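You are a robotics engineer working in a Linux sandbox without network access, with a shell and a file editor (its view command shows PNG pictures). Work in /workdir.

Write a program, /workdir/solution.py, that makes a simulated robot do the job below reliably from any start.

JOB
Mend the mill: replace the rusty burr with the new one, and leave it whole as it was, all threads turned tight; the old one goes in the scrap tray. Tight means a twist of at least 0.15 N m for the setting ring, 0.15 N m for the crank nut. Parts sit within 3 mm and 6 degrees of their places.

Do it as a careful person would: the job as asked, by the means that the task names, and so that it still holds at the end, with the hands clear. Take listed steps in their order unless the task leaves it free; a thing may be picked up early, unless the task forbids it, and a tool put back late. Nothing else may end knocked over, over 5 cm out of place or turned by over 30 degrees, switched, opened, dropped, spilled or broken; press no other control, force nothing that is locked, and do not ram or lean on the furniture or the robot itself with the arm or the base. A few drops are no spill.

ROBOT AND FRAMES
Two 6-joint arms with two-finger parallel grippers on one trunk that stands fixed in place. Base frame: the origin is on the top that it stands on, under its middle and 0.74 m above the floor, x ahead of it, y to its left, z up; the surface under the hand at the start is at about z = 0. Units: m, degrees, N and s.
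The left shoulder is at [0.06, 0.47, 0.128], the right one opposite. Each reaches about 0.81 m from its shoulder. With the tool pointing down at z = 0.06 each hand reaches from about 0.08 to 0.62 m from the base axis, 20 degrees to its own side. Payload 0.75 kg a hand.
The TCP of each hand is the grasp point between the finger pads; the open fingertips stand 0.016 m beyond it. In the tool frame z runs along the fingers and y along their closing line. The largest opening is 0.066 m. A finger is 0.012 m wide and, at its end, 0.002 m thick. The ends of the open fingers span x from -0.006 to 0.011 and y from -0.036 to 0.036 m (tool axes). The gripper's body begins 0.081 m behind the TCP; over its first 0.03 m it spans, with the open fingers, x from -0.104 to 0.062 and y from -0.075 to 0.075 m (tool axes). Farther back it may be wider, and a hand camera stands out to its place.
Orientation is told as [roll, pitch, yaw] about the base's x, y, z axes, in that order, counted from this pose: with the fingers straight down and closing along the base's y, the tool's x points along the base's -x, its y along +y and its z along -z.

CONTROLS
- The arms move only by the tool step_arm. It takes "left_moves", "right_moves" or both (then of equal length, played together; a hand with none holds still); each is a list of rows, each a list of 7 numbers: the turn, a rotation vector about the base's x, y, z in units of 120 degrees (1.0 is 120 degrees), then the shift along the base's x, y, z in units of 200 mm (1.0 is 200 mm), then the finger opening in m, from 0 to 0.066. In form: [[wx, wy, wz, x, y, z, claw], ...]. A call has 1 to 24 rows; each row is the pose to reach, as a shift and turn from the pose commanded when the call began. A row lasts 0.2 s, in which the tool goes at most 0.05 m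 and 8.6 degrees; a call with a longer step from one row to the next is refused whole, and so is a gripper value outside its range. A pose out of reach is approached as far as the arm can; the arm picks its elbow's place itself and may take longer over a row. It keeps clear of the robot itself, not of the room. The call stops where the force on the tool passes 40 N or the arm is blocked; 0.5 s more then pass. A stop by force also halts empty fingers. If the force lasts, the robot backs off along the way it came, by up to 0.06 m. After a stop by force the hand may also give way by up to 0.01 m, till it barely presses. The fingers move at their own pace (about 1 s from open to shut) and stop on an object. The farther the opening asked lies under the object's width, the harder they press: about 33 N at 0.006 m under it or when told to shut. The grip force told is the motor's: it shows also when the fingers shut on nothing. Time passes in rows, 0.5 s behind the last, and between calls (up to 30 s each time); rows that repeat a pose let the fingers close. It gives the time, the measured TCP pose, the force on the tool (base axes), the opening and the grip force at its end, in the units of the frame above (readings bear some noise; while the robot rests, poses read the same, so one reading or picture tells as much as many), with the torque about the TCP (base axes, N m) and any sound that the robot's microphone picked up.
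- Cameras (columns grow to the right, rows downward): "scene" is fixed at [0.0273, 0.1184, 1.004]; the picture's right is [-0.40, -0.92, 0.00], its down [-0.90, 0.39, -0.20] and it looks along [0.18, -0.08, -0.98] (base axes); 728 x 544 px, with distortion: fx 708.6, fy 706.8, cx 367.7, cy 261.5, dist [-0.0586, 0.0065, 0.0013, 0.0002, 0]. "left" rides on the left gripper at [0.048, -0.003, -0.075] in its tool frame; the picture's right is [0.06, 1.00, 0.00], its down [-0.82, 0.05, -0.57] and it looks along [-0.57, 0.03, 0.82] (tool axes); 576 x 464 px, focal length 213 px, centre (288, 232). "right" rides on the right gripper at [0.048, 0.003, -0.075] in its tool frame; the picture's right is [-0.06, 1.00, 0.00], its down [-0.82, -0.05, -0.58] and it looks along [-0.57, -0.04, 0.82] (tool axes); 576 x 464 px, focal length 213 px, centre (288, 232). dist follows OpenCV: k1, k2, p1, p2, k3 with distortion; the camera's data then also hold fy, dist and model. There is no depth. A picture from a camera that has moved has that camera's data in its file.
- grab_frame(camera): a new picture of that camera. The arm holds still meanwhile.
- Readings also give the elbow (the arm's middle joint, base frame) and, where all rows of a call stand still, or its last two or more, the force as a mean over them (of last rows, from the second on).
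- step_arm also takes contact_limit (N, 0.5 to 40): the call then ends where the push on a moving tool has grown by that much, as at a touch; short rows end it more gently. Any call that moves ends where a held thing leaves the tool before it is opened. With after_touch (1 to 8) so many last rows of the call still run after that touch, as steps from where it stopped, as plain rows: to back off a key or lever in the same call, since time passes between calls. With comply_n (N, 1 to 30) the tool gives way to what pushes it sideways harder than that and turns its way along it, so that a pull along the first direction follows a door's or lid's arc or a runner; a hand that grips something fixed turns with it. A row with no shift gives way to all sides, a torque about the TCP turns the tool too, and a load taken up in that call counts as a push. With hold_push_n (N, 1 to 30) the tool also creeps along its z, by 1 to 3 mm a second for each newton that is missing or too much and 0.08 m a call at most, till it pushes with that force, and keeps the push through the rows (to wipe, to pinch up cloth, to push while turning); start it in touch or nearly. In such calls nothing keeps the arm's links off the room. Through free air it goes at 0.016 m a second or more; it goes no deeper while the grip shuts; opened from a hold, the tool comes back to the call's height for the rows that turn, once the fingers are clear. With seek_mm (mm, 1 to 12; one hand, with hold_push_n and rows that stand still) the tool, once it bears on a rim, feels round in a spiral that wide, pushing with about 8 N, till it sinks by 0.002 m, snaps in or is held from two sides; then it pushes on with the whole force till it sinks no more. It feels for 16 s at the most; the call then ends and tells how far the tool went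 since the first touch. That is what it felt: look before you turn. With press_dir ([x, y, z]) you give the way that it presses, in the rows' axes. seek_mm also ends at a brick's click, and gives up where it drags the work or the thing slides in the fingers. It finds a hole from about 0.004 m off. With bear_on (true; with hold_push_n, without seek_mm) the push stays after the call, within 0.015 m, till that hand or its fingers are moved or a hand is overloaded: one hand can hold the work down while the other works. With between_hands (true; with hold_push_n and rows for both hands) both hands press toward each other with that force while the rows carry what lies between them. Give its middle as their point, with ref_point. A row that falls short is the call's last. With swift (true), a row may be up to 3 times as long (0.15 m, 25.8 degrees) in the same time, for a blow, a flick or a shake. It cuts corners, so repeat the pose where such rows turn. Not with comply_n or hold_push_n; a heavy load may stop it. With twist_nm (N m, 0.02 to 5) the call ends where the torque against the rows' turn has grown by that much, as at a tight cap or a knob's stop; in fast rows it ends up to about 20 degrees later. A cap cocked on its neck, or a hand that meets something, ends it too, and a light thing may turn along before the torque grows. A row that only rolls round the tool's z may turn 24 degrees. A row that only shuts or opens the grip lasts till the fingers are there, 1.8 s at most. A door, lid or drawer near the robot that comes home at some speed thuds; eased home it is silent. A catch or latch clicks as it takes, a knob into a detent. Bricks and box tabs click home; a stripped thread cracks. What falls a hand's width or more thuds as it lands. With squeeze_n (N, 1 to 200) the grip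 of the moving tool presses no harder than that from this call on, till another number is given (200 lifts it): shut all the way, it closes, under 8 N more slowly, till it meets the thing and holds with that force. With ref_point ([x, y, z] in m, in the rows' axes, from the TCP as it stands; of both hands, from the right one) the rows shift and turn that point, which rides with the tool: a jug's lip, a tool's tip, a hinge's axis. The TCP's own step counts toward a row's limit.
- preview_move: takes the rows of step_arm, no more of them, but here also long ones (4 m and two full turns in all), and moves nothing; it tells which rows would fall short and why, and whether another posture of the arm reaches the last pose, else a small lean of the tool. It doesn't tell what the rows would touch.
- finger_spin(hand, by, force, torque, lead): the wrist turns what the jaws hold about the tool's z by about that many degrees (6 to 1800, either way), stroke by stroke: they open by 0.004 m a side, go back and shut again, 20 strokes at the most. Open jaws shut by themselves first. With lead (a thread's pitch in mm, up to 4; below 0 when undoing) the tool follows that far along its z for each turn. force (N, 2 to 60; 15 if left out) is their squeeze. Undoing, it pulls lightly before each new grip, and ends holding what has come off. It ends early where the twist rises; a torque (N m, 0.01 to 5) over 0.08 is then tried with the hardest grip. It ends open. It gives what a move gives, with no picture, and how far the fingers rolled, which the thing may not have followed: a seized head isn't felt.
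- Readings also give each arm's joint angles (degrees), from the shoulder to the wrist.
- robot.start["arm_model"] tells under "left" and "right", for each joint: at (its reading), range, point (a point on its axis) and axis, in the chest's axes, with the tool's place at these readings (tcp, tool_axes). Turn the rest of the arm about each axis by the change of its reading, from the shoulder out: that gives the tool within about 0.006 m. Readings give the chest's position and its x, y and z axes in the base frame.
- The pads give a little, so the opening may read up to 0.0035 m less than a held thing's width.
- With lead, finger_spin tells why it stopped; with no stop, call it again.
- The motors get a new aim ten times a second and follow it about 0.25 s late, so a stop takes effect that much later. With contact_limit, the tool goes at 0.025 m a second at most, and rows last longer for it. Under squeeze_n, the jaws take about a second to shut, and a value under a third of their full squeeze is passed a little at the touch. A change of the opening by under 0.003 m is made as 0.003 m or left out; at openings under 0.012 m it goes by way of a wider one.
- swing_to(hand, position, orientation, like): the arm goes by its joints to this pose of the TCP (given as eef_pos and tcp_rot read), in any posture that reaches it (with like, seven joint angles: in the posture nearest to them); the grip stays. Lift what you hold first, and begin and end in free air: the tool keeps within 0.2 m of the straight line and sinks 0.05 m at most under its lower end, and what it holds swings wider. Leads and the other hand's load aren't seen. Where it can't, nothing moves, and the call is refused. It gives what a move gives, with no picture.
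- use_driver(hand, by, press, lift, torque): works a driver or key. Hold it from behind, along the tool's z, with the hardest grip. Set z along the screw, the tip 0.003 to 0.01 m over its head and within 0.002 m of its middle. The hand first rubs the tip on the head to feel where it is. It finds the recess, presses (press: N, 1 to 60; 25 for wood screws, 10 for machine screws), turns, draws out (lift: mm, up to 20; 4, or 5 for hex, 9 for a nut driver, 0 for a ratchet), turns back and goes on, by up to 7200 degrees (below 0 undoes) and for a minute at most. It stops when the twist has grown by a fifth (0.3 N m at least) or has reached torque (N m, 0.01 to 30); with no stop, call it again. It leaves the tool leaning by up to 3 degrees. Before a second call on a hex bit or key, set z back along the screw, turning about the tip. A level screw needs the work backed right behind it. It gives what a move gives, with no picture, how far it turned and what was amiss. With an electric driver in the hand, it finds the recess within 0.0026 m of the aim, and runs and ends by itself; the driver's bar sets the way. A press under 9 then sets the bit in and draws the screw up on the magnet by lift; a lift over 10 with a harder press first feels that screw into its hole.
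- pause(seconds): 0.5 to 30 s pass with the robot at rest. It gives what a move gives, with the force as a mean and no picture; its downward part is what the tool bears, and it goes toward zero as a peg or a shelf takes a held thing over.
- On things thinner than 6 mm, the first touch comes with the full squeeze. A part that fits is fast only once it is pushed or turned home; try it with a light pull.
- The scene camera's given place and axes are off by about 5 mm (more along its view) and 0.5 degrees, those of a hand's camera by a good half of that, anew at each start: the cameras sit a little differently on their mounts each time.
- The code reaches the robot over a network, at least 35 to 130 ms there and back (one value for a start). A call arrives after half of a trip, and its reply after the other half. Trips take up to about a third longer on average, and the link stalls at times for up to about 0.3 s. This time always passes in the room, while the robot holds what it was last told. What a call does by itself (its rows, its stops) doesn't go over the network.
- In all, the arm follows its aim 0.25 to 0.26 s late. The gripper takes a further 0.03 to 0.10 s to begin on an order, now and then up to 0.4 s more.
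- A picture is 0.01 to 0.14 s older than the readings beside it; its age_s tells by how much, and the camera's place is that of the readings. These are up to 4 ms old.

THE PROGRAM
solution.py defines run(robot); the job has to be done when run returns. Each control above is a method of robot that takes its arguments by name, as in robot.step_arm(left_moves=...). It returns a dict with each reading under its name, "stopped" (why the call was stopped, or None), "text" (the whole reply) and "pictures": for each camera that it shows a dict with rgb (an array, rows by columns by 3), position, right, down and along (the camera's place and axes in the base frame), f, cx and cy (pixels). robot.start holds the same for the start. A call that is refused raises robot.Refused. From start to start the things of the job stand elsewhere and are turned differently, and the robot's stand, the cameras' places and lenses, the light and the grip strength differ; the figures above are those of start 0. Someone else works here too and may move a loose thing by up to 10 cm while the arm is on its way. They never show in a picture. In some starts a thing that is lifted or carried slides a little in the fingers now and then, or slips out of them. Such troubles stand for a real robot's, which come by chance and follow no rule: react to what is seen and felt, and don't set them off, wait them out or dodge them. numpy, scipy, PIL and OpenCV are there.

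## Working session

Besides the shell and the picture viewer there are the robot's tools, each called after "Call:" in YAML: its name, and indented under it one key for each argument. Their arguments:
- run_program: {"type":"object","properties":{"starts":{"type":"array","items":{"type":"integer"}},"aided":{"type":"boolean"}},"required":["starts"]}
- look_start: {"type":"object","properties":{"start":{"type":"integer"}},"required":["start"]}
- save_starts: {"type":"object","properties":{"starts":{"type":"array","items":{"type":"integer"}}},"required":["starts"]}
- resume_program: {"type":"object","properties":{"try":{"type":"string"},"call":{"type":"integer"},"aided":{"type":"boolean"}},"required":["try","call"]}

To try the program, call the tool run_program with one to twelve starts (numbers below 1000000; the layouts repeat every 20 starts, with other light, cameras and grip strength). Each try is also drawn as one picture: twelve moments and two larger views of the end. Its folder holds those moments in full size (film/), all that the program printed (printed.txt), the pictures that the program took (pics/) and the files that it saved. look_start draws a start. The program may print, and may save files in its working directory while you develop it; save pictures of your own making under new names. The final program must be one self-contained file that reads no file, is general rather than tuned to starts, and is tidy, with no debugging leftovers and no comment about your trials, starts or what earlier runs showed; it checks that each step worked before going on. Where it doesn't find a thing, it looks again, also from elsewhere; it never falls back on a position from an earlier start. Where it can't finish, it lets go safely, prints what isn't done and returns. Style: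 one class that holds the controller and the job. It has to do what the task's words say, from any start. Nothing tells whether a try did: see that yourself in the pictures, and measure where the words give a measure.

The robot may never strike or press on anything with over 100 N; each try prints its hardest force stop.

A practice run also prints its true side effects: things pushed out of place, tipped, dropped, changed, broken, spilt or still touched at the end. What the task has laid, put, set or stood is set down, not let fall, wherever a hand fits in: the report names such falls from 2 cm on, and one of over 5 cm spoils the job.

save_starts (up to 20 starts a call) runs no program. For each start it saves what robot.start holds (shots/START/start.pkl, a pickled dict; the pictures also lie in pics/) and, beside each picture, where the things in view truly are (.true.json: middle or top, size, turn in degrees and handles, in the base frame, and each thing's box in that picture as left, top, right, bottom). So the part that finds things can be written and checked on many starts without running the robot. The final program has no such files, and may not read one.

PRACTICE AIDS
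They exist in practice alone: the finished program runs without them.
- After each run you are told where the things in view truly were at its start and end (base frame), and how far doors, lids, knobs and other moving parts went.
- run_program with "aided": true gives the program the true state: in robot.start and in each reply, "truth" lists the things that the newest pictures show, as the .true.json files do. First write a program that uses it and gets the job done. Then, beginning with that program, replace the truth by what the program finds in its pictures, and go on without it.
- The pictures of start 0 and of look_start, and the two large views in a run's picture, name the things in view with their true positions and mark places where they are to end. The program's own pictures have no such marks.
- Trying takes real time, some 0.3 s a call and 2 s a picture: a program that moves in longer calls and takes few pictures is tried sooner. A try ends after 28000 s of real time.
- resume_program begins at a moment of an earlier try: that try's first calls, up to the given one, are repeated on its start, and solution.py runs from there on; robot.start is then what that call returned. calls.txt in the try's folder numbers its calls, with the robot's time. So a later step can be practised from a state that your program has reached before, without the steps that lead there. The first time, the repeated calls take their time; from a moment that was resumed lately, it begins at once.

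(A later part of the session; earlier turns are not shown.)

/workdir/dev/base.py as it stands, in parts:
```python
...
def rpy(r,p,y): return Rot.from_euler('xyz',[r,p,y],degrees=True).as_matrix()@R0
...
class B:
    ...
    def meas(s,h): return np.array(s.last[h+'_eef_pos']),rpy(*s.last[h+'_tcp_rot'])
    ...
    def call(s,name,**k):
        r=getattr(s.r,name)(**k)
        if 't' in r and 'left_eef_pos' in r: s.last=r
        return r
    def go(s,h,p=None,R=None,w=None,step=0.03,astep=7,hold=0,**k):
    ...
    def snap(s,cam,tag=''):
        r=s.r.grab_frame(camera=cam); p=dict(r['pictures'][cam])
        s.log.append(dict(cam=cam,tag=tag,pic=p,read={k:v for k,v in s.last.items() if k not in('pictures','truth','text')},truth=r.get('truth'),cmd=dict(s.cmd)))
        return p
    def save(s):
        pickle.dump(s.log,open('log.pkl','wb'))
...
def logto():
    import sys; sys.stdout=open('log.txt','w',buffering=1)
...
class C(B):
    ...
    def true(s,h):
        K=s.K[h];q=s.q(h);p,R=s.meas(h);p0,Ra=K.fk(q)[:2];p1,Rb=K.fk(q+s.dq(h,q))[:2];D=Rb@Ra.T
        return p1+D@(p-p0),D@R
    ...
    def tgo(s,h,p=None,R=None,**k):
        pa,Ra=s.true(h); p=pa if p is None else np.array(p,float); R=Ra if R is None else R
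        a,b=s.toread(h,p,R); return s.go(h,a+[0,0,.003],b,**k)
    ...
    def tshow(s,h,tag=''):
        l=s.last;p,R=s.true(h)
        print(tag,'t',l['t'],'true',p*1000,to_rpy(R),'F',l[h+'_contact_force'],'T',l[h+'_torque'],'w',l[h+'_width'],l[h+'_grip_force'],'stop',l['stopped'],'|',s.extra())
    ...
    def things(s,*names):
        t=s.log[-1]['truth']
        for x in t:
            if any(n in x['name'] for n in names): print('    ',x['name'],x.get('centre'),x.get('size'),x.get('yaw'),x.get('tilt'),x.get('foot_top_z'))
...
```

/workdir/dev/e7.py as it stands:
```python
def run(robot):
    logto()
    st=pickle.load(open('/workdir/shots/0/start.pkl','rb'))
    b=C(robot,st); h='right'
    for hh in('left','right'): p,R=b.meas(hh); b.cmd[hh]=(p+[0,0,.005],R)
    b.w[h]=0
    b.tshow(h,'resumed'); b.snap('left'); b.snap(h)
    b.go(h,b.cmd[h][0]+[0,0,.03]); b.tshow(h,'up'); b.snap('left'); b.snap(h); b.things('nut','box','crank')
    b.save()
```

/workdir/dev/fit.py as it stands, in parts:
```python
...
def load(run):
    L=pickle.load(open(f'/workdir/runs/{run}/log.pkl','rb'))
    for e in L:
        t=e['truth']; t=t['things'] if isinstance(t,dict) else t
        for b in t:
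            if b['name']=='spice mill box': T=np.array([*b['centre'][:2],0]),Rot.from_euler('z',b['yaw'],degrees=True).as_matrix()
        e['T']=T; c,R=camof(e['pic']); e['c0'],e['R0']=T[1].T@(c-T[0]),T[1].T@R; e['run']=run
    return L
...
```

```bash
cd /workdir; cat dev/e5.py; tail -30 runs/006_start0/calls.txt; ls runs/006_start0 runs/006_start0/pics | head -50
```

```text
def run(robot):
    b=C(robot); h='right'
    m=np.array(b.truth('spice mill box')['centre']); m[2]=0
    azl=np.degrees(np.arctan2(m[1]-0.47,m[0]-0.06)); ul=np.array([np.cos(np.radians(azl)),np.sin(np.radians(azl)),0])
    b.go('left',[0.25,0.30,0.28],rpy(0,-20,azl))
    b.tgo('left',m-0.135*ul+[0,0,.19],rpy(0,-50,azl))
    az=np.degrees(np.arctan2(m[1]+0.47,m[0]-0.06)); R=rpy(0,0,az-135)
    b.tgo(h,m+[0,0,.215],R,w=.036)
    b.tgo(h,m+[0,0,.18],R); b.servo(h,m+[0,0,.173],R); b.tshow(h,'at nut')
    for i in range(12):
        t0=time.time()
        b.grip(h,0,squeeze_n=25); b.tshow(h,'shut')
        if i==0:
            for k in range(6): b.roll(h,3); b.tshow(h,'  small')
            b.roll(h,252)
        else: b.roll(h,270)
        b.tshow(h,'turned'); t1=time.time()
        b.peek('nut','box','crank'); t2=time.time()
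        if i in(3,7,11): b.snap('left')
        b.grip(h,.036); b.roll(h,-270); b.tshow(h,'back'); print(t1-t0,t2-t1)
    b.peek('nut','box','crank')
    b.save(); tail()
48 78.9 s step_arm
49 82.3 s step_arm
50 83.5 s step_arm
51 86.9 s step_arm
52 87.0 s grab_frame
53 87.1 s grab_frame
54 88.2 s step_arm
55 91.6 s step_arm
56 92.8 s step_arm
57 96.2 s step_arm
58 96.3 s grab_frame
59 97.3 s step_arm
60 100.7 s step_arm
61 102.1 s step_arm
62 104.5 s step_arm
63 104.6 s grab_frame
64 106.0 s step_arm
65 108.6 s step_arm
66 110.0 s step_arm
67 113.0 s step_arm
68 113.1 s grab_frame
69 114.6 s step_arm
70 117.2 s step_arm
71 118.4 s step_arm
72 120.8 s step_arm
73 121.0 s grab_frame
74 121.0 s grab_frame
75 122.5 s step_arm
76 124.5 s step_arm
77 124.6 s grab_frame
runs/006_start0:
calls.txt
film
film.png
log.pkl
pics
printed.txt
solution.py

runs/006_start0/pics:
000_left.json
000_left.png
000_right.json
000_right.png
000_scene.json
000_scene.png
020_left.json
020_left.png
026_left.json
026_left.png
032_left.json
032_left.png
039_left.json
039_left.png
040_left.json
040_left.png
046_left.json
046_left.png
052_left.json
052_left.png
059_left.json
059_left.png
065_left.json
065_left.png
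066_left.json
066_left.png
072_left.json
072_left.png
079_left.json
079_left.png
085_left.json
085_left.png
091_left.json
091_left.png
092_left.json
092_left.png
096_left.json
096_left.png
```

View /workdir/start0/pics/000_scene.png

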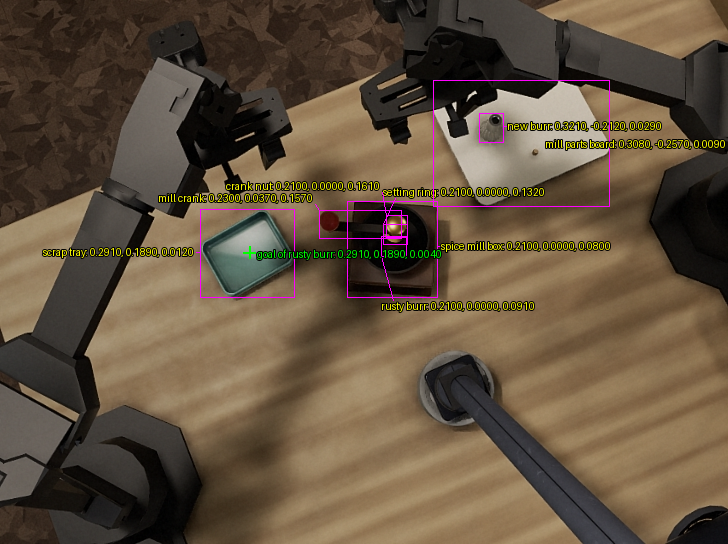

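```bash
cd /workdir; cat dev/base.py dev/e7.py > solution.py; sed -n 1,200p runs/006_start0/printed.txt | cut -c1-220 | tail -60
```

```text
     spice mill box [0.206, -0.002, 0.08] 67.0 0 [0.0, 0.16];     mill crank [0.22, 0.037, 0.156] 71.0 2 [0.135, 0.178];     crank nut [0.206, -0.002, 0.161] -30.0 0 [0.15, 0.173];
back t 26.6 true [207.68  -1.31 172.81] [  0.19   0.07 -62.18] F [1.4, 2.8, 0.2] T [0.09, -0.07, -0.04] w 0.036 0.1 stop None | []
31.48027014732361 1.521653652191162
shut t 27.9 true [205.68  -1.68 172.82] [ -0.22  -0.04 -62.47] F [-1.7, -4.2, -4.3] T [0.24, 0.01, 0.04] w 0.023 21.9 stop None | []
turned t 31.2 true [205.84  -2.38 173.89] [   0.04   -0.63 -152.98] F [-0.9, -3.1, -1.1] T [-0.14, 0.0, -0.04] w 0.023 21.9 stop None | []
     spice mill box [0.205, -0.003, 0.08] 68.0 0 [0.0, 0.16];     mill crank [0.219, 0.038, 0.155] 72.0 4 [0.132, 0.179];     crank nut [0.205, -0.003, 0.162] -121.0 0 [0.15, 0.173];
back t 35.8 true [208.1   -1.39 173.3 ] [ -0.01   0.17 -62.27] F [0.3, 3.3, -0.7] T [-0.05, -0.01, 0.0] w 0.036 0.1 stop None | []
12.748575210571289 0.837946891784668
shut t 37.0 true [204.08  -0.48 173.42] [ -0.12   0.06 -62.26] F [-2.2, -1.4, 0.3] T [0.17, 0.05, 0.03] w 0.023 21.7 stop None | []
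turned t 40.4 true [208.13  -2.39 174.37] [   0.05   -0.43 -153.38] F [0.8, -0.8, -1.2] T [-0.09, 0.13, -0.05] w 0.023 22.3 stop None | []
     spice mill box [0.206, -0.003, 0.081] 69.0 0 [0.0, 0.161];     mill crank [0.219, 0.038, 0.155] 73.0 5 [0.131, 0.179];     crank nut [0.206, -0.004, 0.163] 147.0 1 [0.151, 0.175];
back t 44.9 true [207.86  -0.62 173.6 ] [  0.08   0.05 -62.66] F [-0.5, -0.7, -1.6] T [0.13, -0.06, -0.01] w 0.036 0.1 stop None | []
12.150223016738892 0.8986911773681641
shut t 46.3 true [205.59  -0.29 173.93] [ -0.12   0.15 -62.46] F [-0.6, -3.4, -1.6] T [0.09, 0.1, -0.03] w 0.0231 21.9 stop None | []
turned t 49.7 true [208.45  -2.29 175.35] [  -0.05   -0.33 -153.28] F [-0.9, -0.4, -0.3] T [0.03, 0.09, -0.02] w 0.0231 21.9 stop None | []
     spice mill box [0.207, -0.003, 0.08] 70.0 0 [0.0, 0.161];     mill crank [0.221, 0.038, 0.155] 71.0 6 [0.129, 0.18];     crank nut [0.207, -0.003, 0.164] 57.0 0 [0.152, 0.175];
back t 54.3 true [208.27  -0.9  175.08] [  0.09   0.26 -62.36] F [0.3, -3.0, -1.6] T [0.12, -0.02, 0.03] w 0.0361 0.1 stop None | []
12.45464539527893 1.0871012210845947
shut t 55.7 true [206.77  -0.71 174.97] [  0.18   0.04 -62.65] F [-0.2, 1.2, -0.1] T [0.02, -0.16, -0.01] w 0.0231 22.3 stop None | []
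turned t 59.1 true [207.72  -2.39 176.07] [  -0.25   -0.42 -153.07] F [-1.0, -5.5, -3.5] T [0.13, -0.15, 0.0] w 0.0231 22.6 stop None | []
     spice mill box [0.207, -0.002, 0.08] 70.0 0 [0.0, 0.161];     mill crank [0.222, 0.038, 0.154] 70.0 7 [0.128, 0.18];     crank nut [0.207, -0.003, 0.164] -32.0 0 [0.152, 0.176];
back t 63.7 true [207.98  -1.1  173.79] [  0.09   0.26 -62.27] F [2.2, 4.6, 1.4] T [-0.15, 0.04, -0.02] w 0.0361 0.1 stop None | []
12.682300329208374 0.7460708618164062
shut t 65.1 true [206.67  -0.9  174.07] [  0.18   0.14 -62.66] F [-1.0, -2.2, 0.1] T [0.08, -0.17, -0.01] w 0.023 22.4 stop None | []
turned t 68.5 true [207.65  -1.88 174.95] [  -0.06   -0.42 -152.87] F [-2.2, -6.5, -4.1] T [0.05, -0.13, -0.05] w 0.023 22.2 stop None | []
     spice mill box [0.207, -0.002, 0.08] 71.0 0 [0.0, 0.16];     mill crank [0.222, 0.039, 0.154] 71.0 7 [0.128, 0.18];     crank nut [0.207, -0.002, 0.165] -121.0 0 [0.153, 0.176];
back t 73.0 true [207.46  -1.39 173.49] [ -0.02  -0.04 -62.36] F [-0.2, -1.4, -2.4] T [0.14, -0.02, 0.05] w 0.036 0.0 stop None | []
11.426201581954956 0.7507820129394531
shut t 74.4 true [207.07  -1.4  173.7 ] [ -0.02  -0.05 -62.56] F [0.2, 1.9, 0.1] T [0.07, 0.02, -0.04] w 0.023 21.8 stop None | []
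turned t 77.8 true [207.65  -1.98 174.6 ] [  -0.05   -0.63 -153.27] F [0.0, 2.4, -1.2] T [-0.24, 0.02, -0.04] w 0.023 22.7 stop None | []
     spice mill box [0.207, -0.002, 0.08] 71.0 0 [0.0, 0.16];     mill crank [0.222, 0.039, 0.154] 71.0 7 [0.127, 0.18];     crank nut [0.207, -0.002, 0.165] 148.0 0 [0.154, 0.177];
back t 82.3 true [208.17  -0.69 173.7 ] [ -0.01   0.16 -62.46] F [-1.0, -1.7, -1.8] T [0.14, -0.07, 0.01] w 0.036 0.0 stop None | []
11.473820447921753 1.066502332687378
shut t 83.5 true [206.69  -0.1  173.89] [ -0.01   0.06 -62.26] F [-0.2, -2.9, -0.3] T [0.08, -0.13, 0.06] w 0.0231 22.1 stop None | []
turned t 86.9 true [208.64  -2.29 175.23] [  -0.14   -0.22 -153.28] F [1.6, -0.2, -0.2] T [-0.28, -0.06, -0.02] w 0.0231 22.2 stop None | []
     spice mill box [0.208, -0.002, 0.081] 71.0 1 [0.0, 0.161];     mill crank [0.222, 0.038, 0.154] 71.0 6 [0.128, 0.18];     crank nut [0.207, -0.003, 0.166] 57.0 1 [0.154, 0.178];
back t 91.6 true [208.28  -1.89 173.82] [ -0.01   0.17 -62.47] F [0.2, -0.6, -2.2] T [0.09, 0.01, 0.0] w 0.0361 0.1 stop None | []
12.013648986816406 0.761345624923706
shut t 92.8 true [207.94  -1.89 173.99] [ -0.01   0.06 -62.37] F [0.3, 2.1, 0.4] T [-0.1, -0.03, 0.0] w 0.0231 22.0 stop None | []
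turned t 96.2 true [207.94  -2.1  181.44] [  -0.66   -0.2  -152.74] F [-1.8, -4.2, -2.0] T [0.12, -0.01, 0.02] w 0.0231 22.4 stop None | []
     spice mill box [0.208, -0.002, 0.08] 71.0 0 [0.0, 0.16];     mill crank [0.222, 0.039, 0.153] 71.0 7 [0.127, 0.18];     crank nut [0.208, -0.002, 0.173] -33.0 1 [0.161, 0.184];
back t 100.7 true [207.85  -1.51 176.58] [  0.3    0.35 -62.46] F [-1.0, -2.8, -1.2] T [0.16, -0.04, 0.04] w 0.0361 0.0 stop None | []
10.086227655410767 0.6150264739990234
shut t 102.1 true [207.75  -1.82 176.78] [  0.29   0.25 -62.36] F [0.4, 2.0, 1.0] T [-0.17, 0.0, 0.02] w 0.023 22.4 stop None | []
turned t 104.5 true [212.28  -4.9  179.35] [ 0.45 -0.52 87.83] F [-0.4, 0.0, 2.3] T [-0.12, -0.08, -0.01] w 0.0 0.4 stop stopped in row 8 (right hand): the held thing left the tool; the commanded pose is now the measured
     spice mill box [0.21, 0.006, 0.085] 71.0 5 [0.0, 0.17];     mill crank [0.227, 0.053, 0.154] 71.0 12 [0.123, 0.184];     crank nut [0.213, 0.013, 0.17] -30.0 5 [0.157, 0.183];
back t 108.6 true [212.87  -4.51 176.42] [  -0.3     0.63 -101.61] F [-0.8, -4.8, -2.6] T [0.15, -0.01, -0.03] w 0.036 0.1 stop None | ['right hand out of reach, approached as far as the arm can: row 10 (row 10: joint 6 
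8.937423706054688 0.9271626472473145
shut t 110.0 true [207.51  -3.09 177.02] [  -0.39    0.72 -101.31] F [-0.6, 4.0, 5.9] T [-0.18, 0.08, -0.01] w 0.023 22.4 stop None | []
turned t 113.0 true [ 204.68    0.42  180.46] [ 0.31 -1.71 95.69] F [0.6, 4.7, -0.2] T [-0.06, 0.08, 0.03] w 0.0 0.9 stop stopped in row 10 (right hand): the held thing left the tool; the commanded pose is now the measur
     spice mill box [0.203, -0.013, 0.086] 73.0 7 [-0.001, 0.173];     mill crank [0.213, 0.02, 0.164] 73.0 1 [0.144, 0.185];     crank nut [0.2, -0.023, 0.171] -49.0 7 [0.158, 0.185];
back t 117.2 true [204.45  -2.05 183.22] [   0.4     0.5  -100.36] F [-1.2, -6.3, -2.7] T [0.11, -0.07, 0.0] w 0.036 0.1 stop None | ['right hand out of reach, approached as far as the arm can: row 10 (row 10: joint 6 at
10.18901252746582 0.7635214328765869
shut t 118.4 true [206.13  -2.35 183.12] [   0.3     0.5  -100.76] F [-1.0, -4.2, 0.3] T [0.15, 0.07, 0.04] w 0.0231 21.7 stop None | []
turned t 120.8 true [193.18  -0.97 184.63] [ 1.16 -0.28 26.55] F [-3.0, -8.4, -1.4] T [0.12, -0.01, -0.03] w 0.0 9.1 stop stopped in row 7 (right hand): the held thing left the tool; the commanded pose is now the measure
     spice mill box [0.207, 0.0, 0.082] 73.0 3 [0.0, 0.165];     mill crank [0.221, 0.045, 0.154] 73.0 10 [0.125, 0.182];     crank nut [0.208, 0.004, 0.168] -7.0 3 [0.156, 0.18];
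back t 124.5 true [200.1   -0.47 187.28] [  0.61   0.81 -99.46] F [-1.2, -4.1, -1.8] T [0.09, -0.12, 0.04] w 0.0361 0.4 stop None | ['right hand out of reach, approached as far as the arm can: row 7 (row 7: joint 6 at it
8.194273710250854 0.7191886901855469
     spice mill box [0.206, -0.003, 0.08] 73.0 0 [0.0, 0.16];     mill crank [0.219, 0.038, 0.153] 73.0 7 [0.127, 0.18];     crank nut [0.206, -0.003, 0.166] -17.0 0 [0.154, 0.177];
                                                                                                                                                                                                                            
```

Call:
resume_program:
  try: "006_start0"
  call: 57
  aided: true

```text
start 0: the program ran to its end; ended at 97 s after 5 calls; force stops 0; side effects: ml nut is still touched; picture: runs/008_start0/film.png
truly, at the start (base frame, m): spice mill box middle [0.21, 0.0, 0.08], turned 63.0 degrees; new burr middle [0.321, -0.212, 0.029], turned 34.0 degrees; mill crank middle [0.23, 0.037, 0.157], turned 63.0 degrees; setting ring middle [0.21, 0.0, 0.132], turned 63.0 degrees; crank nut middle [0.21, 0.0, 0.161], turned 63.0 degrees; rusty burr middle [0.21, 0.0, 0.091], turned 63.0 degrees; scrap tray top [0.291, 0.189, 0.004], turned 97.0 degrees; scrap tray middle [0.291, 0.189, 0.012], turned 97.0 degrees; mill parts board middle [0.308, -0.257, 0.009], turned 90.0 degrees
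truly, at the end (base frame, m): spice mill box middle [0.208, -0.002, 0.08], turned 71.0 degrees; new burr middle [0.321, -0.212, 0.029], turned 34.0 degrees; mill spring middle [0.208, -0.002, 0.12], turned 71.0 degrees; mill crank middle [0.222, 0.039, 0.153], turned 71.0 degrees; setting ring middle [0.208, -0.002, 0.132], turned 73.0 degrees; crank nut middle [0.208, -0.002, 0.205], turned -32.0 degrees; rusty burr middle [0.208, -0.002, 0.091], turned 71.0 degrees; scrap tray top [0.291, 0.189, 0.004], turned 97.0 degrees; scrap tray middle [0.291, 0.189, 0.012], turned 97.0 degrees; mill parts board middle [0.308, -0.257, 0.009], turned 90.0 degrees
```

```bash
cd /workdir; cat runs/008_start0/log.txt | cut -c1-250; ls runs/008_start0/pics; cat dev/z.py dev/mont.py; cat runs/008_start0/calls.txt | tail -8
```

```text
resumed t 96.2 true [207.93  -2.1  181.24] [  -0.66   -0.2  -152.74] F [-1.9, -4.8, -3.3] T [0.13, -0.04, 0.01] w 0.0231 22.1 stop None | []
up t 97.2 true [207.98  -2.04 213.15] [  -0.84    0.13 -152.49] F [-1.6, -7.0, -2.2] T [0.17, -0.02, -0.02] w 0.0231 22.1 stop None | []
     spice mill box [0.208, -0.002, 0.08] [0.12, 0.12, 0.16] 71.0 0 [0.0, 0.16]
     mill crank [0.222, 0.039, 0.153] [0.104, 0.024, 0.04] 71.0 7 [0.127, 0.18]
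     crank nut [0.208, -0.002, 0.205] [0.024, 0.024, 0.023] -32.0 1 [0.193, 0.217]
073_left.json
073_left.png
074_right.json
074_right.png
077_left.json
077_left.png
078_right.json
078_right.png
import sys,numpy as np,cv2
from PIL import Image, ImageDraw
# z.py out cols size gamma file:cx,cy,r ...
out,cols,sz,g=sys.argv[1],int(sys.argv[2]),int(sys.argv[3]),float(sys.argv[4]); it=sys.argv[5:]
W=Image.new('RGB',(sz*cols,sz*((len(it)+cols-1)//cols)))
for k,s in enumerate(it):
    f,c=s.split(':'); cx,cy,r=[int(x) for x in c.split(',')]
    im=Image.open(f).convert('RGB').crop((cx-r,cy-r,cx+r,cy+r))
    im=Image.fromarray((255*(np.array(im)/255.)**g).astype(np.uint8)).resize((sz,sz),Image.BICUBIC)
    ImageDraw.Draw(im).text((3,3),f.split('/')[-1]+' '+c,fill=(0,255,0))
    W.paste(im,((k%cols)*sz,(k//cols)*sz))
W.save(out)
import sys
from PIL import Image, ImageDraw
# usage: mont.py out cols scale [crop l,t,r,b] files...
out,cols,sc=sys.argv[1],int(sys.argv[2]),float(sys.argv[3]); fs=sys.argv[4:]
crop=None
if ',' in fs[0]: crop=tuple(int(x) for x in fs[0].split(',')); fs=fs[1:]
ims=[]
for f in fs:
    im=Image.open(f).convert('RGB')
    if crop: im=im.crop(crop)
    im=im.resize((int(im.width*sc),int(im.height*sc)),Image.LANCZOS)
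    ImageDraw.Draw(im).text((3,3),'/'.join(f.split('/')[-3:]).replace('pics/','').replace('.png',''),fill=(0,255,0))
    ims.append(im)
w=max(i.width for i in ims);h=max(i.height for i in ims)
W=Image.new('RGB',(w*cols,h*((len(ims)+cols-1)//cols)))
for k,i in enumerate(ims): W.paste(i,((k%cols)*w,(k//cols)*h))
W.save(out)
55 91.6 s step_arm
56 92.8 s step_arm
57 96.2 s step_arm
58 96.3 s grab_frame
59 96.4 s grab_frame
60 97.2 s step_arm
61 97.3 s grab_frame
62 97.4 s grab_frame
```

```bash
cd /workdir; python3 dev/mont.py v/a.png 2 1.3 runs/008_start0/pics/077_left.png runs/008_start0/pics/078_right.png
```

```text
(no output)
```

View /workdir/v/a.png

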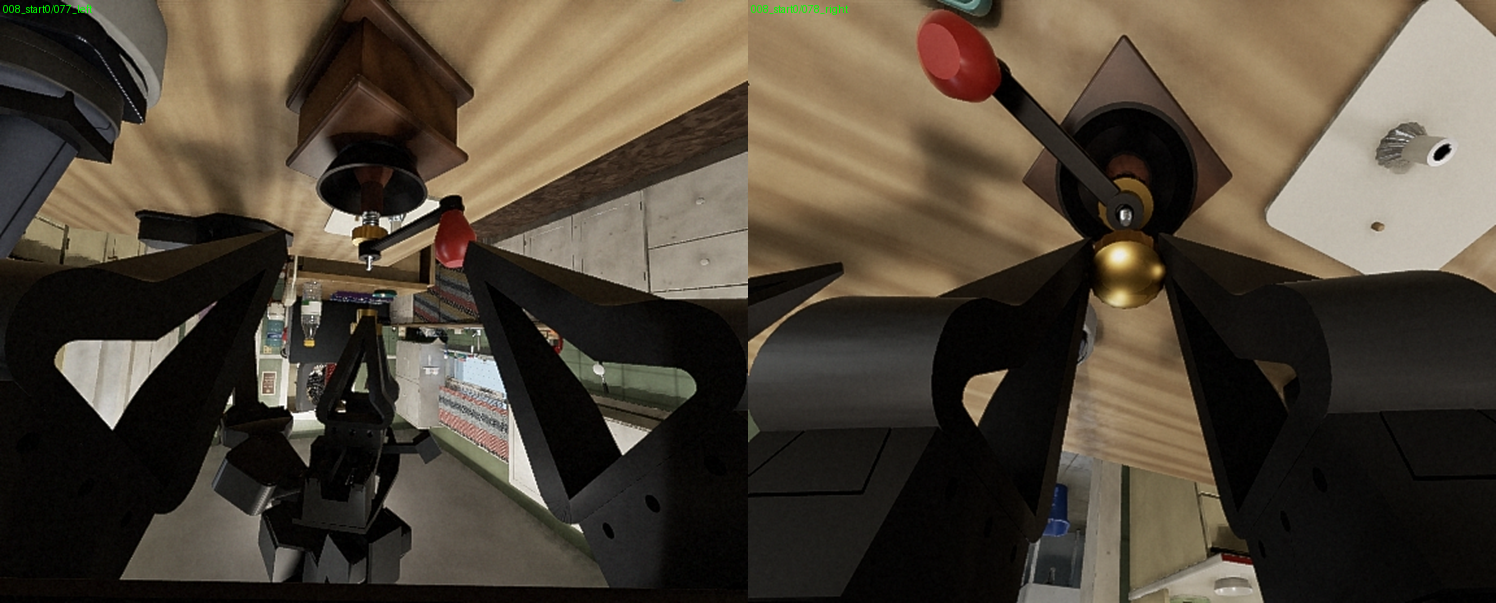

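```bash
cd /workdir; python3 dev/z.py v/a.png 3 500 0.6 runs/008_start0/pics/077_left.png:285,195,45 runs/008_start0/pics/078_right.png:290,170,40 runs/008_start0/pics/078_right.png:520,118,35
```

```text
(no output)
```

View /workdir/v/a.png

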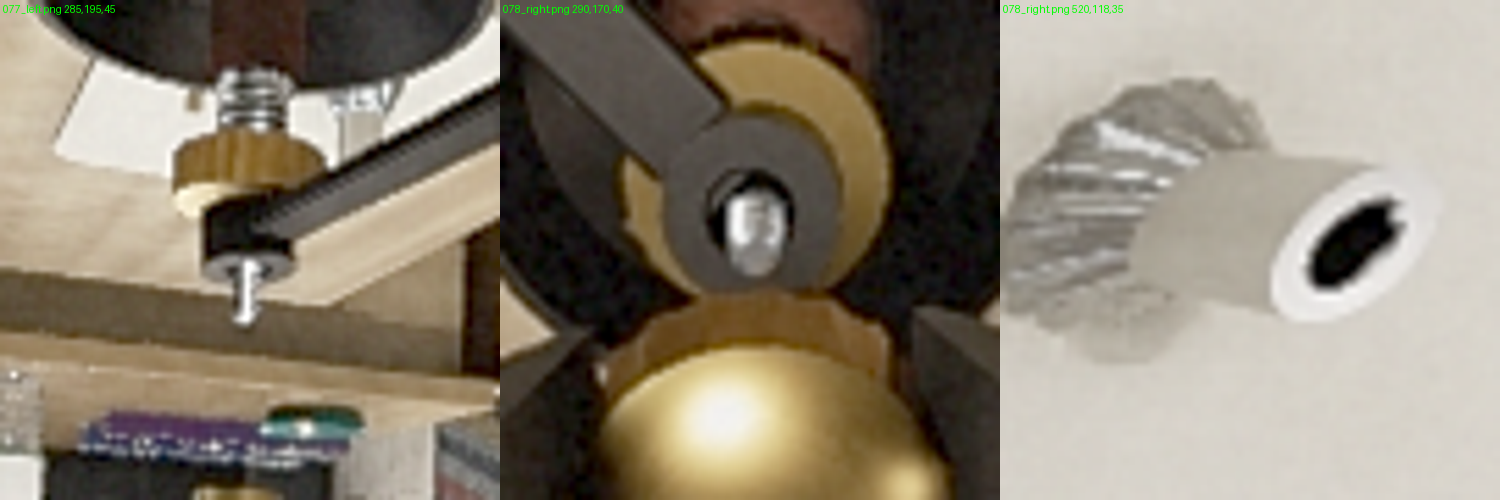

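```bash
cd /workdir; cat >> dev/base.py <<'EOF'
def resume(robot,run=None,start=0,cal=None):
    logto()
    st=pickle.load(open(f'/workdir/shots/{start}/start.pkl','rb'))
    b=C(robot,st); b.hist=[]
    for hh in('left','right'): p,R=b.meas(hh); b.cmd[hh]=(p+[0,0,.005],R)
    if run:
        H=pickle.load(open(f'/workdir/runs/{run}/hist.pkl','rb')); t=robot.start.get('t')
        b.hist=[x for x in H if t is None or x[0]<=t+.05]; _,b.cmd,b.w,last=b.hist[-1]; b.cmd=dict(b.cmd); b.w=dict(b.w)
    return b
def _mark(s,tag=''):
    r=s.call('step_arm',right_moves=[[0,0,0,0,0,0,s.w['right']]]); s.hist.append((r['t'],dict(s.cmd),dict(s.w),None)); print('MARK',tag,r['t'])
    pickle.dump(s.hist,open('hist.pkl','wb')); s.save()
def _look(s,h,target,dist,yaw,tilt=0,tag=''):
    R=rpy(0,tilt,yaw); s.tgo(h,np.array(target)-R[:,2]*dist,R); return s.snap(h,tag)
C.mark=_mark;C.look=_look
def azim(h,p): return np.degrees(np.arctan2(p[1]-(.47 if h=='left' else -.47),p[0]-.06))
EOF
cat > dev/e8.py <<'EOF'
def run(robot):
    b=resume(robot); h='right'; b.w[h]=0
    b.roll(h,-150)
    P=np.array([.26,-.30,0])
    b.tgo(h,P+[0,0,.21],rpy(0,0,45)); b.tgo(h,P+[0,0,.05],rpy(0,0,45))
    for z in(.04,.035,.032,.029,.026):
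        b.tgo(h,P+[0,0,z],rpy(0,0,45)); b.tshow(h,'down')
    b.peek('nut',cam=h); b.grip(h,.04); b.tgo(h,P+[0,0,.08],rpy(0,0,45)); b.snap(h,'nut'); b.things('nut')
    B_=np.array([.321,-.212,.05])
    b.tgo(h,P+[0,0,.10],w=.066)
    # camera straight above the burr
    for yaw in(45,135):
        R=rpy(0,20,yaw); b.tgo(h,B_+[0,0,.105]-R@[.048,.003,-.075],R); b.snap(h,'burr top')
    R=rpy(0,0,45); b.tgo(h,B_+[0,0,.03],R); b.snap(h,'burr')
    b.tgo(h,B_+[0,0,.0],R); b.snap(h,'burr')
    b.tgo(h,B_+[0,0,.15],R)
    m=np.array([.208,-.002,0]); 
    b.tgo(h,m+[0,0,.21],rpy(0,0,71)); b.snap(h,'mill')
    R=rpy(0,25,71+90); b.tgo(h,m+[0,0,.26]-R@[.048,.003,-.075],R); b.snap(h,'mill top')
    b.tgo(h,m+[0,0,.21],rpy(0,0,71)); b.tgo(h,m+[0,0,.185],rpy(0,0,71),w=.034); b.snap(h,'mill')
    b.mark('above crank')
EOF
cat dev/base.py dev/e8.py > solution.py
```

```text
(no output)
```

Call:
resume_program:
  try: "008_start0"
  call: 60
  aided: true

```text
start 0: the program ran to its end; ended at 136 s after 30 calls; force stops 0; side effects: none; picture: runs/009_start0/film.png
truly, at the start (base frame, m): spice mill box middle [0.21, 0.0, 0.08], turned 63.0 degrees; new burr middle [0.321, -0.212, 0.029], turned 34.0 degrees; mill crank middle [0.23, 0.037, 0.157], turned 63.0 degrees; setting ring middle [0.21, 0.0, 0.132], turned 63.0 degrees; crank nut middle [0.21, 0.0, 0.161], turned 63.0 degrees; rusty burr middle [0.21, 0.0, 0.091], turned 63.0 degrees; scrap tray top [0.291, 0.189, 0.004], turned 97.0 degrees; scrap tray middle [0.291, 0.189, 0.012], turned 97.0 degrees; mill parts board middle [0.308, -0.257, 0.009], turned 90.0 degrees
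truly, at the end (base frame, m): spice mill box middle [0.208, -0.002, 0.08], turned 71.0 degrees; new burr middle [0.316, -0.291, 0.029], turned 36.0 degrees; mill spring middle [0.208, -0.002, 0.12], turned 71.0 degrees; mill crank middle [0.222, 0.039, 0.153], turned 71.0 degrees; setting ring middle [0.208, -0.002, 0.132], turned 73.0 degrees; crank nut middle [0.26, -0.3, 0.02], turned 166.0 degrees; rusty burr middle [0.208, -0.002, 0.091], turned 71.0 degrees; scrap tray top [0.291, 0.189, 0.004], turned 97.0 degrees; scrap tray middle [0.291, 0.189, 0.012], turned 97.0 degrees; mill parts board middle [0.308, -0.257, 0.009], turned 90.0 degrees
```

```bash
cd /workdir; cat runs/009_start0/log.txt | cut -c1-250; ls runs/009_start0/pics/*.png; python3 dev/mont.py v/a.png 3 0.9 $(ls runs/009_start0/pics/*right.png | tail -8)
```

```text
down t 104.9 true [ 259.03 -299.36   43.2 ] [-0.6   1.12 45.05] F [0.9, 1.4, 1.1] T [-0.1, 0.07, 0.01] w 0.0231 22.5 stop None | []
down t 105.7 true [ 259.13 -299.39   38.72] [-0.53  1.21 45.23] F [0.4, -0.8, 1.3] T [-0.11, 0.07, 0.03] w 0.0231 22.1 stop None | []
down t 106.5 true [ 259.8  -298.92   35.73] [-0.55  1.11 45.2 ] F [0.9, 0.6, 1.9] T [-0.08, 0.07, 0.02] w 0.0231 22.1 stop None | []
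down t 107.3 true [ 259.57 -299.44   32.43] [-0.57  1.11 45.18] F [-0.1, 0.0, 2.0] T [-0.13, 0.09, 0.02] w 0.0231 22.3 stop None | []
down t 108.2 true [ 259.53 -299.26   30.34] [-0.58  1.11 45.27] F [0.2, -1.0, 5.7] T [-0.08, 0.11, 0.01] w 0.0231 22.5 stop None | []
     crank nut [0.26, -0.299, 0.02] 166.0 1 [0.008, 0.031];
     crank nut [0.26, -0.3, 0.02] [0.024, 0.024, 0.023] 166.0 0 [0.008, 0.031]
MARK above crank 136.2
runs/009_start0/pics/087_right.png
runs/009_start0/pics/091_right.png
runs/009_start0/pics/094_right.png
runs/009_start0/pics/097_right.png
runs/009_start0/pics/099_right.png
runs/009_start0/pics/101_right.png
runs/009_start0/pics/105_right.png
runs/009_start0/pics/107_right.png
runs/009_start0/pics/111_right.png
```

View /workdir/v/a.png

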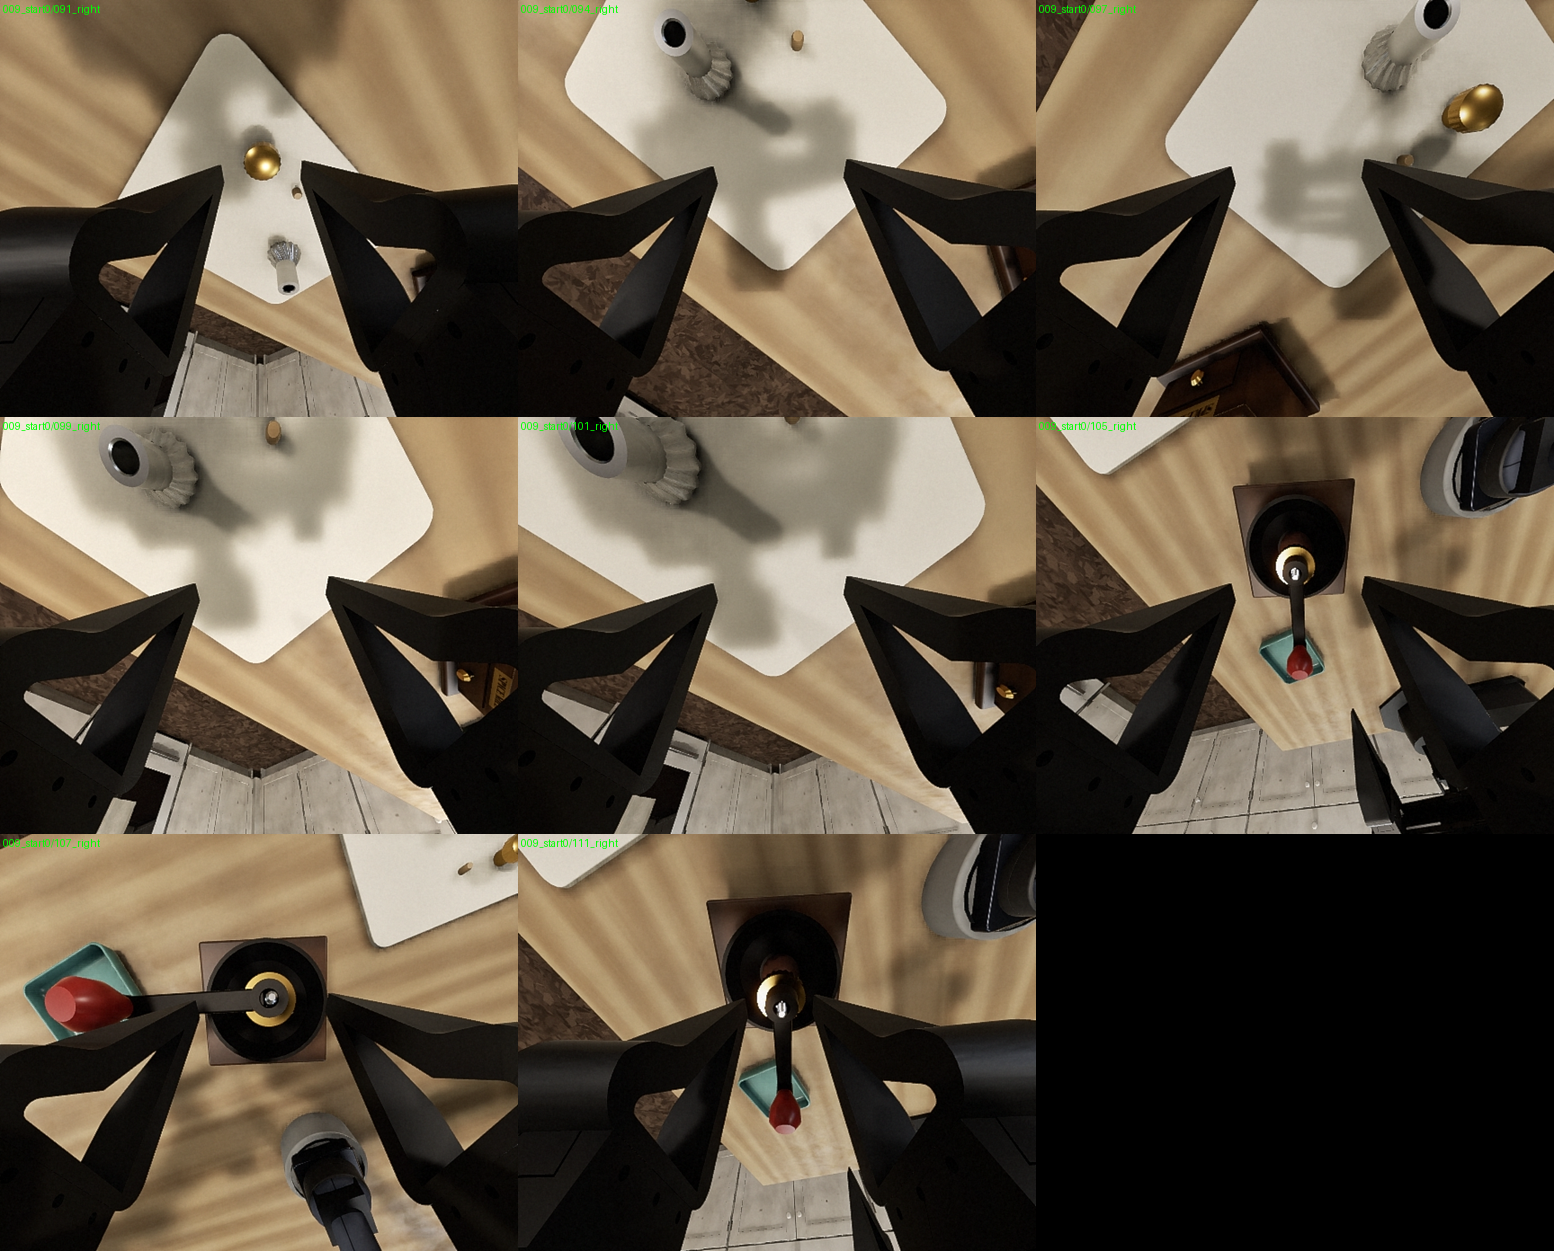

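```bash
cd /workdir; python3 dev/z.py v/a.png 3 500 0.6 runs/009_start0/pics/107_right.png:300,183,30 runs/009_start0/pics/111_right.png:292,190,30 runs/009_start0/pics/099_right.png:150,55,60
```

```text
(no output)
```

View /workdir/v/a.png

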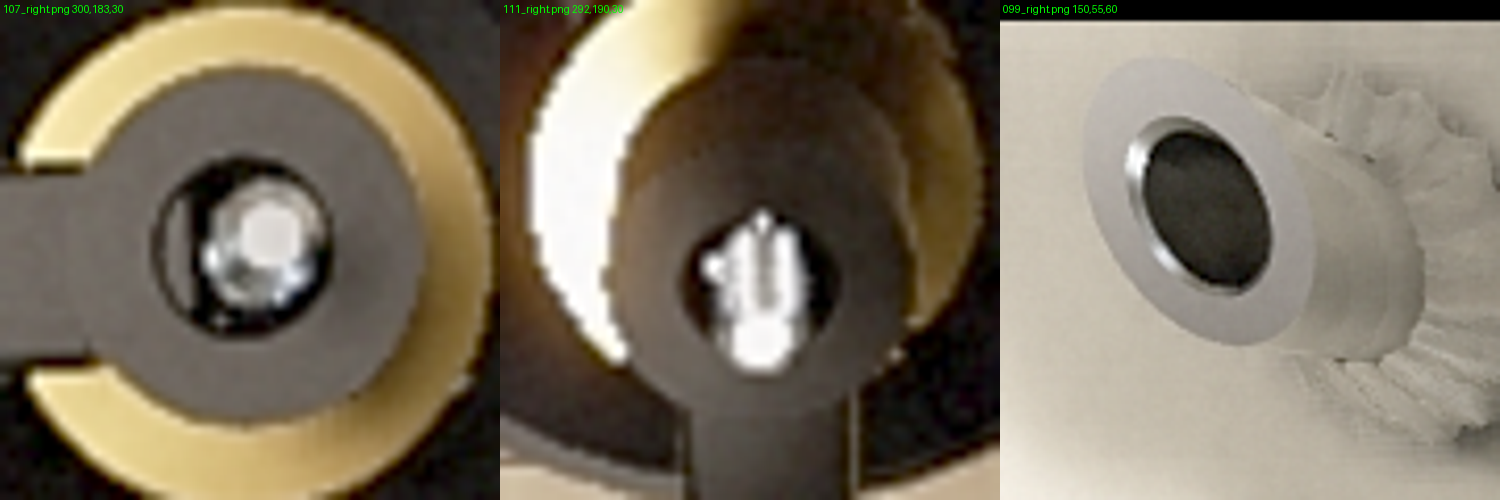

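```bash
cd /workdir; cat > dev/r1.py <<'EOF'
import json,glob,sys
sys.path.insert(0,'dev')
from base import *
for s in range(20):
    st=pickle.load(open(f'shots/{s}/start.pkl','rb'))
    t=json.load(open(glob.glob(f'shots/{s}/pics/*scene.true.json')[0])); t=t['things'] if isinstance(t,dict) else t
    d={x['name']:x for x in t if 'centre' in x}
    m=d['spice mill box']; out=f"{s:2d} mill {m['centre'][:2]} yaw {m['yaw']:4.0f} "
    for h in('right','left'):
        sh=np.array(st['arm_model'][h]['point'][1])+st['chest position']
        r=np.hypot(*(np.array(m['centre'][:2])-sh[:2]))
        # tilt needed at z=.175, .21
        need=[]
        for z in(.178,.215):
            for tl in range(0,60):
                w=np.hypot(r-.2*np.sin(np.radians(tl)),z+.2*np.cos(np.radians(tl))-sh[2])
                if w<.598: break
            need.append(tl)
        out+=f" {h[0]} r {r:.3f} az {azim(h,m['centre']):4.0f} tilt {need}"
    for k in('scrap tray','mill parts board','new burr'):
        if k in d: out+=f" {k[-5:]} {d[k]['centre'][:2]} {d[k]['yaw']:.0f}"
    print(out)
print(sh)
EOF
python3 dev/r1.py
```

```text
 0 mill [0.21, 0.0] yaw   63  r r 0.493 az   72 tilt [0, 0] l r 0.493 az  -72 tilt [0, 0]  tray [0.291, 0.189] 97 board [0.308, -0.257] 90  burr [0.321, -0.212] 34
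 1 mill [0.265, -0.03] yaw   73  r r 0.485 az   65 tilt [0, 0] l r 0.540 az  -68 tilt [0, 5]  tray [0.288, 0.174] 70 board [0.32, -0.264] 123  burr [0.318, -0.282] 8
 2 mill [0.34, 0.001] yaw  111  r r 0.548 az   59 tilt [2, 7] l r 0.546 az  -59 tilt [1, 7]  tray [0.314, 0.158] 89 board [0.294, -0.275] 84  burr [0.268, -0.258] 140
 3 mill [0.224, -0.005] yaw  118  r r 0.493 az   71 tilt [0, 0] l r 0.503 az  -71 tilt [0, 0]  tray [0.151, 0.165] 95 board [0.262, -0.241] 88  burr [0.115, -0.154] -96
 4 mill [0.341, -0.011] yaw   88  r r 0.538 az   59 tilt [0, 4] l r 0.557 az  -60 tilt [4, 10]  tray [0.272, 0.171] 114 board [0.294, -0.296] 55  burr [0.334, -0.295] 15
 5 mill [0.252, 0.02] yaw   71  r r 0.526 az   69 tilt [0, 1] l r 0.489 az  -67 tilt [0, 0]  tray [0.321, 0.179] 80 board [0.306, -0.312] 114  burr [0.307, -0.28] -79
 6 mill [0.236, -0.053] yaw   51  r r 0.453 az   67 tilt [0, 0] l r 0.552 az  -71 tilt [3, 8]  tray [0.293, 0.122] 78 board [0.245, -0.297] 83  burr [0.201, -0.255] 107
 7 mill [0.162, -0.028] yaw  132  r r 0.454 az   77 tilt [0, 0] l r 0.508 az  -78 tilt [0, 0]  tray [0.335, 0.171] 68 board [0.279, -0.265] 88  burr [0.194, -0.272] 29
 8 mill [0.22, -0.029] yaw   88  r r 0.469 az   70 tilt [0, 0] l r 0.524 az  -72 tilt [0, 0]  tray [0.314, 0.157] 96 board [0.284, -0.235] 104  burr [0.205, -0.213] -116
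 9 mill [0.213, 0.007] yaw   36  r r 0.501 az   72 tilt [0, 0] l r 0.488 az  -72 tilt [0, 0]  tray [0.314, 0.174] 90 board [0.366, -0.244] 87  burr [0.373, -0.187] 19
10 mill [0.373, -0.006] yaw  110  r r 0.559 az   56 tilt [5, 10] l r 0.570 az  -57 tilt [8, 13]  tray [0.346, 0.182] 126 board [0.366, -0.291] 77  burr [0.322, -0.179] -177
11 mill [0.284, -0.022] yaw  115  r r 0.501 az   63 tilt [0, 0] l r 0.541 az  -66 tilt [0, 5]  tray [0.249, 0.191] 118 board [0.275, -0.276] 89  burr [0.31, -0.183] -23
12 mill [0.174, -0.013] yaw  123  r r 0.471 az   76 tilt [0, 0] l r 0.496 az  -77 tilt [0, 0]  tray [0.318, 0.153] 104 board [0.296, -0.257] 97  burr [0.209, -0.173] 131
13 mill [0.276, -0.026] yaw   19  r r 0.494 az   64 tilt [0, 0] l r 0.541 az  -66 tilt [0, 5]  tray [0.298, 0.153] 63 board [0.279, -0.285] 112  burr [0.224, -0.319] -178
14 mill [0.161, 0.013] yaw   55  r r 0.494 az   78 tilt [0, 0] l r 0.468 az  -78 tilt [0, 0]  tray [0.279, 0.194] 66 board [0.267, -0.23] 55  burr [0.313, -0.217] -17
15 mill [0.256, -0.017] yaw  116  r r 0.494 az   67 tilt [0, 0] l r 0.525 az  -68 tilt [0, 1]  tray [0.318, 0.16] 115 board [0.289, -0.236] 88  burr [0.223, -0.243] -126
16 mill [0.329, -0.036] yaw   93  r r 0.511 az   58 tilt [0, 0] l r 0.573 az  -62 tilt [9, 14]  tray [0.27, 0.188] 81 board [0.288, -0.29] 115  burr [0.273, -0.281] 137
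17 mill [0.22, 0.013] yaw   60  r r 0.509 az   72 tilt [0, 0] l r 0.484 az  -71 tilt [0, 0]  tray [0.217, 0.193] 105 board [0.266, -0.244] 121  burr [0.187, -0.145] -165
18 mill [0.305, 0.003] yaw  120  r r 0.533 az   63 tilt [0, 3] l r 0.527 az  -62 tilt [0, 1]  tray [0.317, 0.186] 105 board [0.297, -0.297] 84  burr [0.279, -0.264] -10
19 mill [0.17, -0.008] yaw   88  r r 0.475 az   77 tilt [0, 0] l r 0.490 az  -77 tilt [0, 0]  tray [0.323, 0.111] 105 board [0.32, -0.233] 125  burr [0.253, -0.154] -103
[ 0.06  0.47  0.13]
```

```bash
cd /workdir; tail -3 runs/009_start0/calls.txt; cat > dev/e9.py <<'EOF'
def run(robot):
    b=resume(robot,'009_start0'); h='right'
    m=np.array([.208,-.002,0]); R=rpy(0,0,71); u=np.array([np.cos(np.radians(71)),np.sin(np.radians(71)),0])
    b.tgo(h,m+[0,0,.165],R); b.servo(h,m+[0,0,.157],R); b.tshow(h,'at hub'); b.snap(h); b.snap('left')
    b.grip(h,0,squeeze_n=25); b.tshow(h,'shut'); b.snap(h); b.snap('left'); b.things('crank','box')
    for i in range(4):
        b.go(h,b.cmd[h][0]+[0,0,.01]); b.tshow(h,'up'); b.peek('mill crank','box')
    b.snap('left'); b.snap(h)
    b.mark('crank up')
    P=np.array([.26,-.24,0])
    b.tgo(h,P+[0,0,.2],rpy(0,0,71)); b.tgo(h,P+[0,0,.05],rpy(0,0,71))
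    for z in(.04,.035,.030,.026,.022):
        b.tgo(h,P+[0,0,z],rpy(0,0,71)); b.tshow(h,'down')
    b.peek('mill crank',cam=h); b.grip(h,.04); b.tgo(h,P+[0,0,.08],rpy(0,0,71)); b.snap(h,'crank'); b.things('mill crank')
    b.tgo(h,P+[0,0,.2],rpy(0,0,71),w=.05)
    b.tgo(h,m+[0,0,.19],rpy(0,0,71)); b.snap(h,'mill')
    b.tgo(h,m+[0,0,.19],rpy(0,0,71+90)); b.snap(h,'mill')
    b.tgo(h,m+[0,0,.19],rpy(0,0,71+180)) if 0 else 0
    R=rpy(0,25,71+90); b.tgo(h,m+[0,0,.25]-R@[.048,.003,-.075],R); b.snap(h,'mill top')
    b.tgo(h,m+[0,0,.19],rpy(0,0,71)); b.tgo(h,m+[0,0,.19],rpy(0,0,71-135),w=.042); b.snap(h,'mill'); b.snap('left')
    b.mark('above ring')
EOF
cat dev/base.py dev/e9.py > solution.py
```

```text
88 135.3 s step_arm
89 135.4 s grab_frame
90 136.2 s step_arm
```

Call:
resume_program:
  try: "009_start0"
  call: 90
  aided: true

```text
start 0: the program ran to its end; ended at 185 s after 52 calls; force stops 0; side effects: none; picture: runs/010_start0/film.png
truly, at the start (base frame, m): spice mill box middle [0.21, 0.0, 0.08], turned 63.0 degrees; new burr middle [0.321, -0.212, 0.029], turned 34.0 degrees; mill crank middle [0.23, 0.037, 0.157], turned 63.0 degrees; setting ring middle [0.21, 0.0, 0.132], turned 63.0 degrees; crank nut middle [0.21, 0.0, 0.161], turned 63.0 degrees; rusty burr middle [0.21, 0.0, 0.091], turned 63.0 degrees; scrap tray top [0.291, 0.189, 0.004], turned 97.0 degrees; scrap tray middle [0.291, 0.189, 0.012], turned 97.0 degrees; mill parts board middle [0.308, -0.257, 0.009], turned 90.0 degrees
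truly, at the end (base frame, m): spice mill box middle [0.208, -0.002, 0.08], turned 71.0 degrees; new burr middle [0.316, -0.291, 0.029], turned 36.0 degrees; mill spring middle [0.208, -0.002, 0.12], turned 71.0 degrees; mill crank middle [0.272, -0.198, 0.028], turned 72.0 degrees; setting ring middle [0.208, -0.002, 0.132], turned 73.0 degrees; crank nut middle [0.26, -0.3, 0.02], turned 166.0 degrees; rusty burr middle [0.208, -0.002, 0.091], turned 71.0 degrees; scrap tray top [0.291, 0.189, 0.004], turned 97.0 degrees; scrap tray middle [0.291, 0.189, 0.012], turned 97.0 degrees; mill parts board middle [0.308, -0.257, 0.009], turned 90.0 degrees
```

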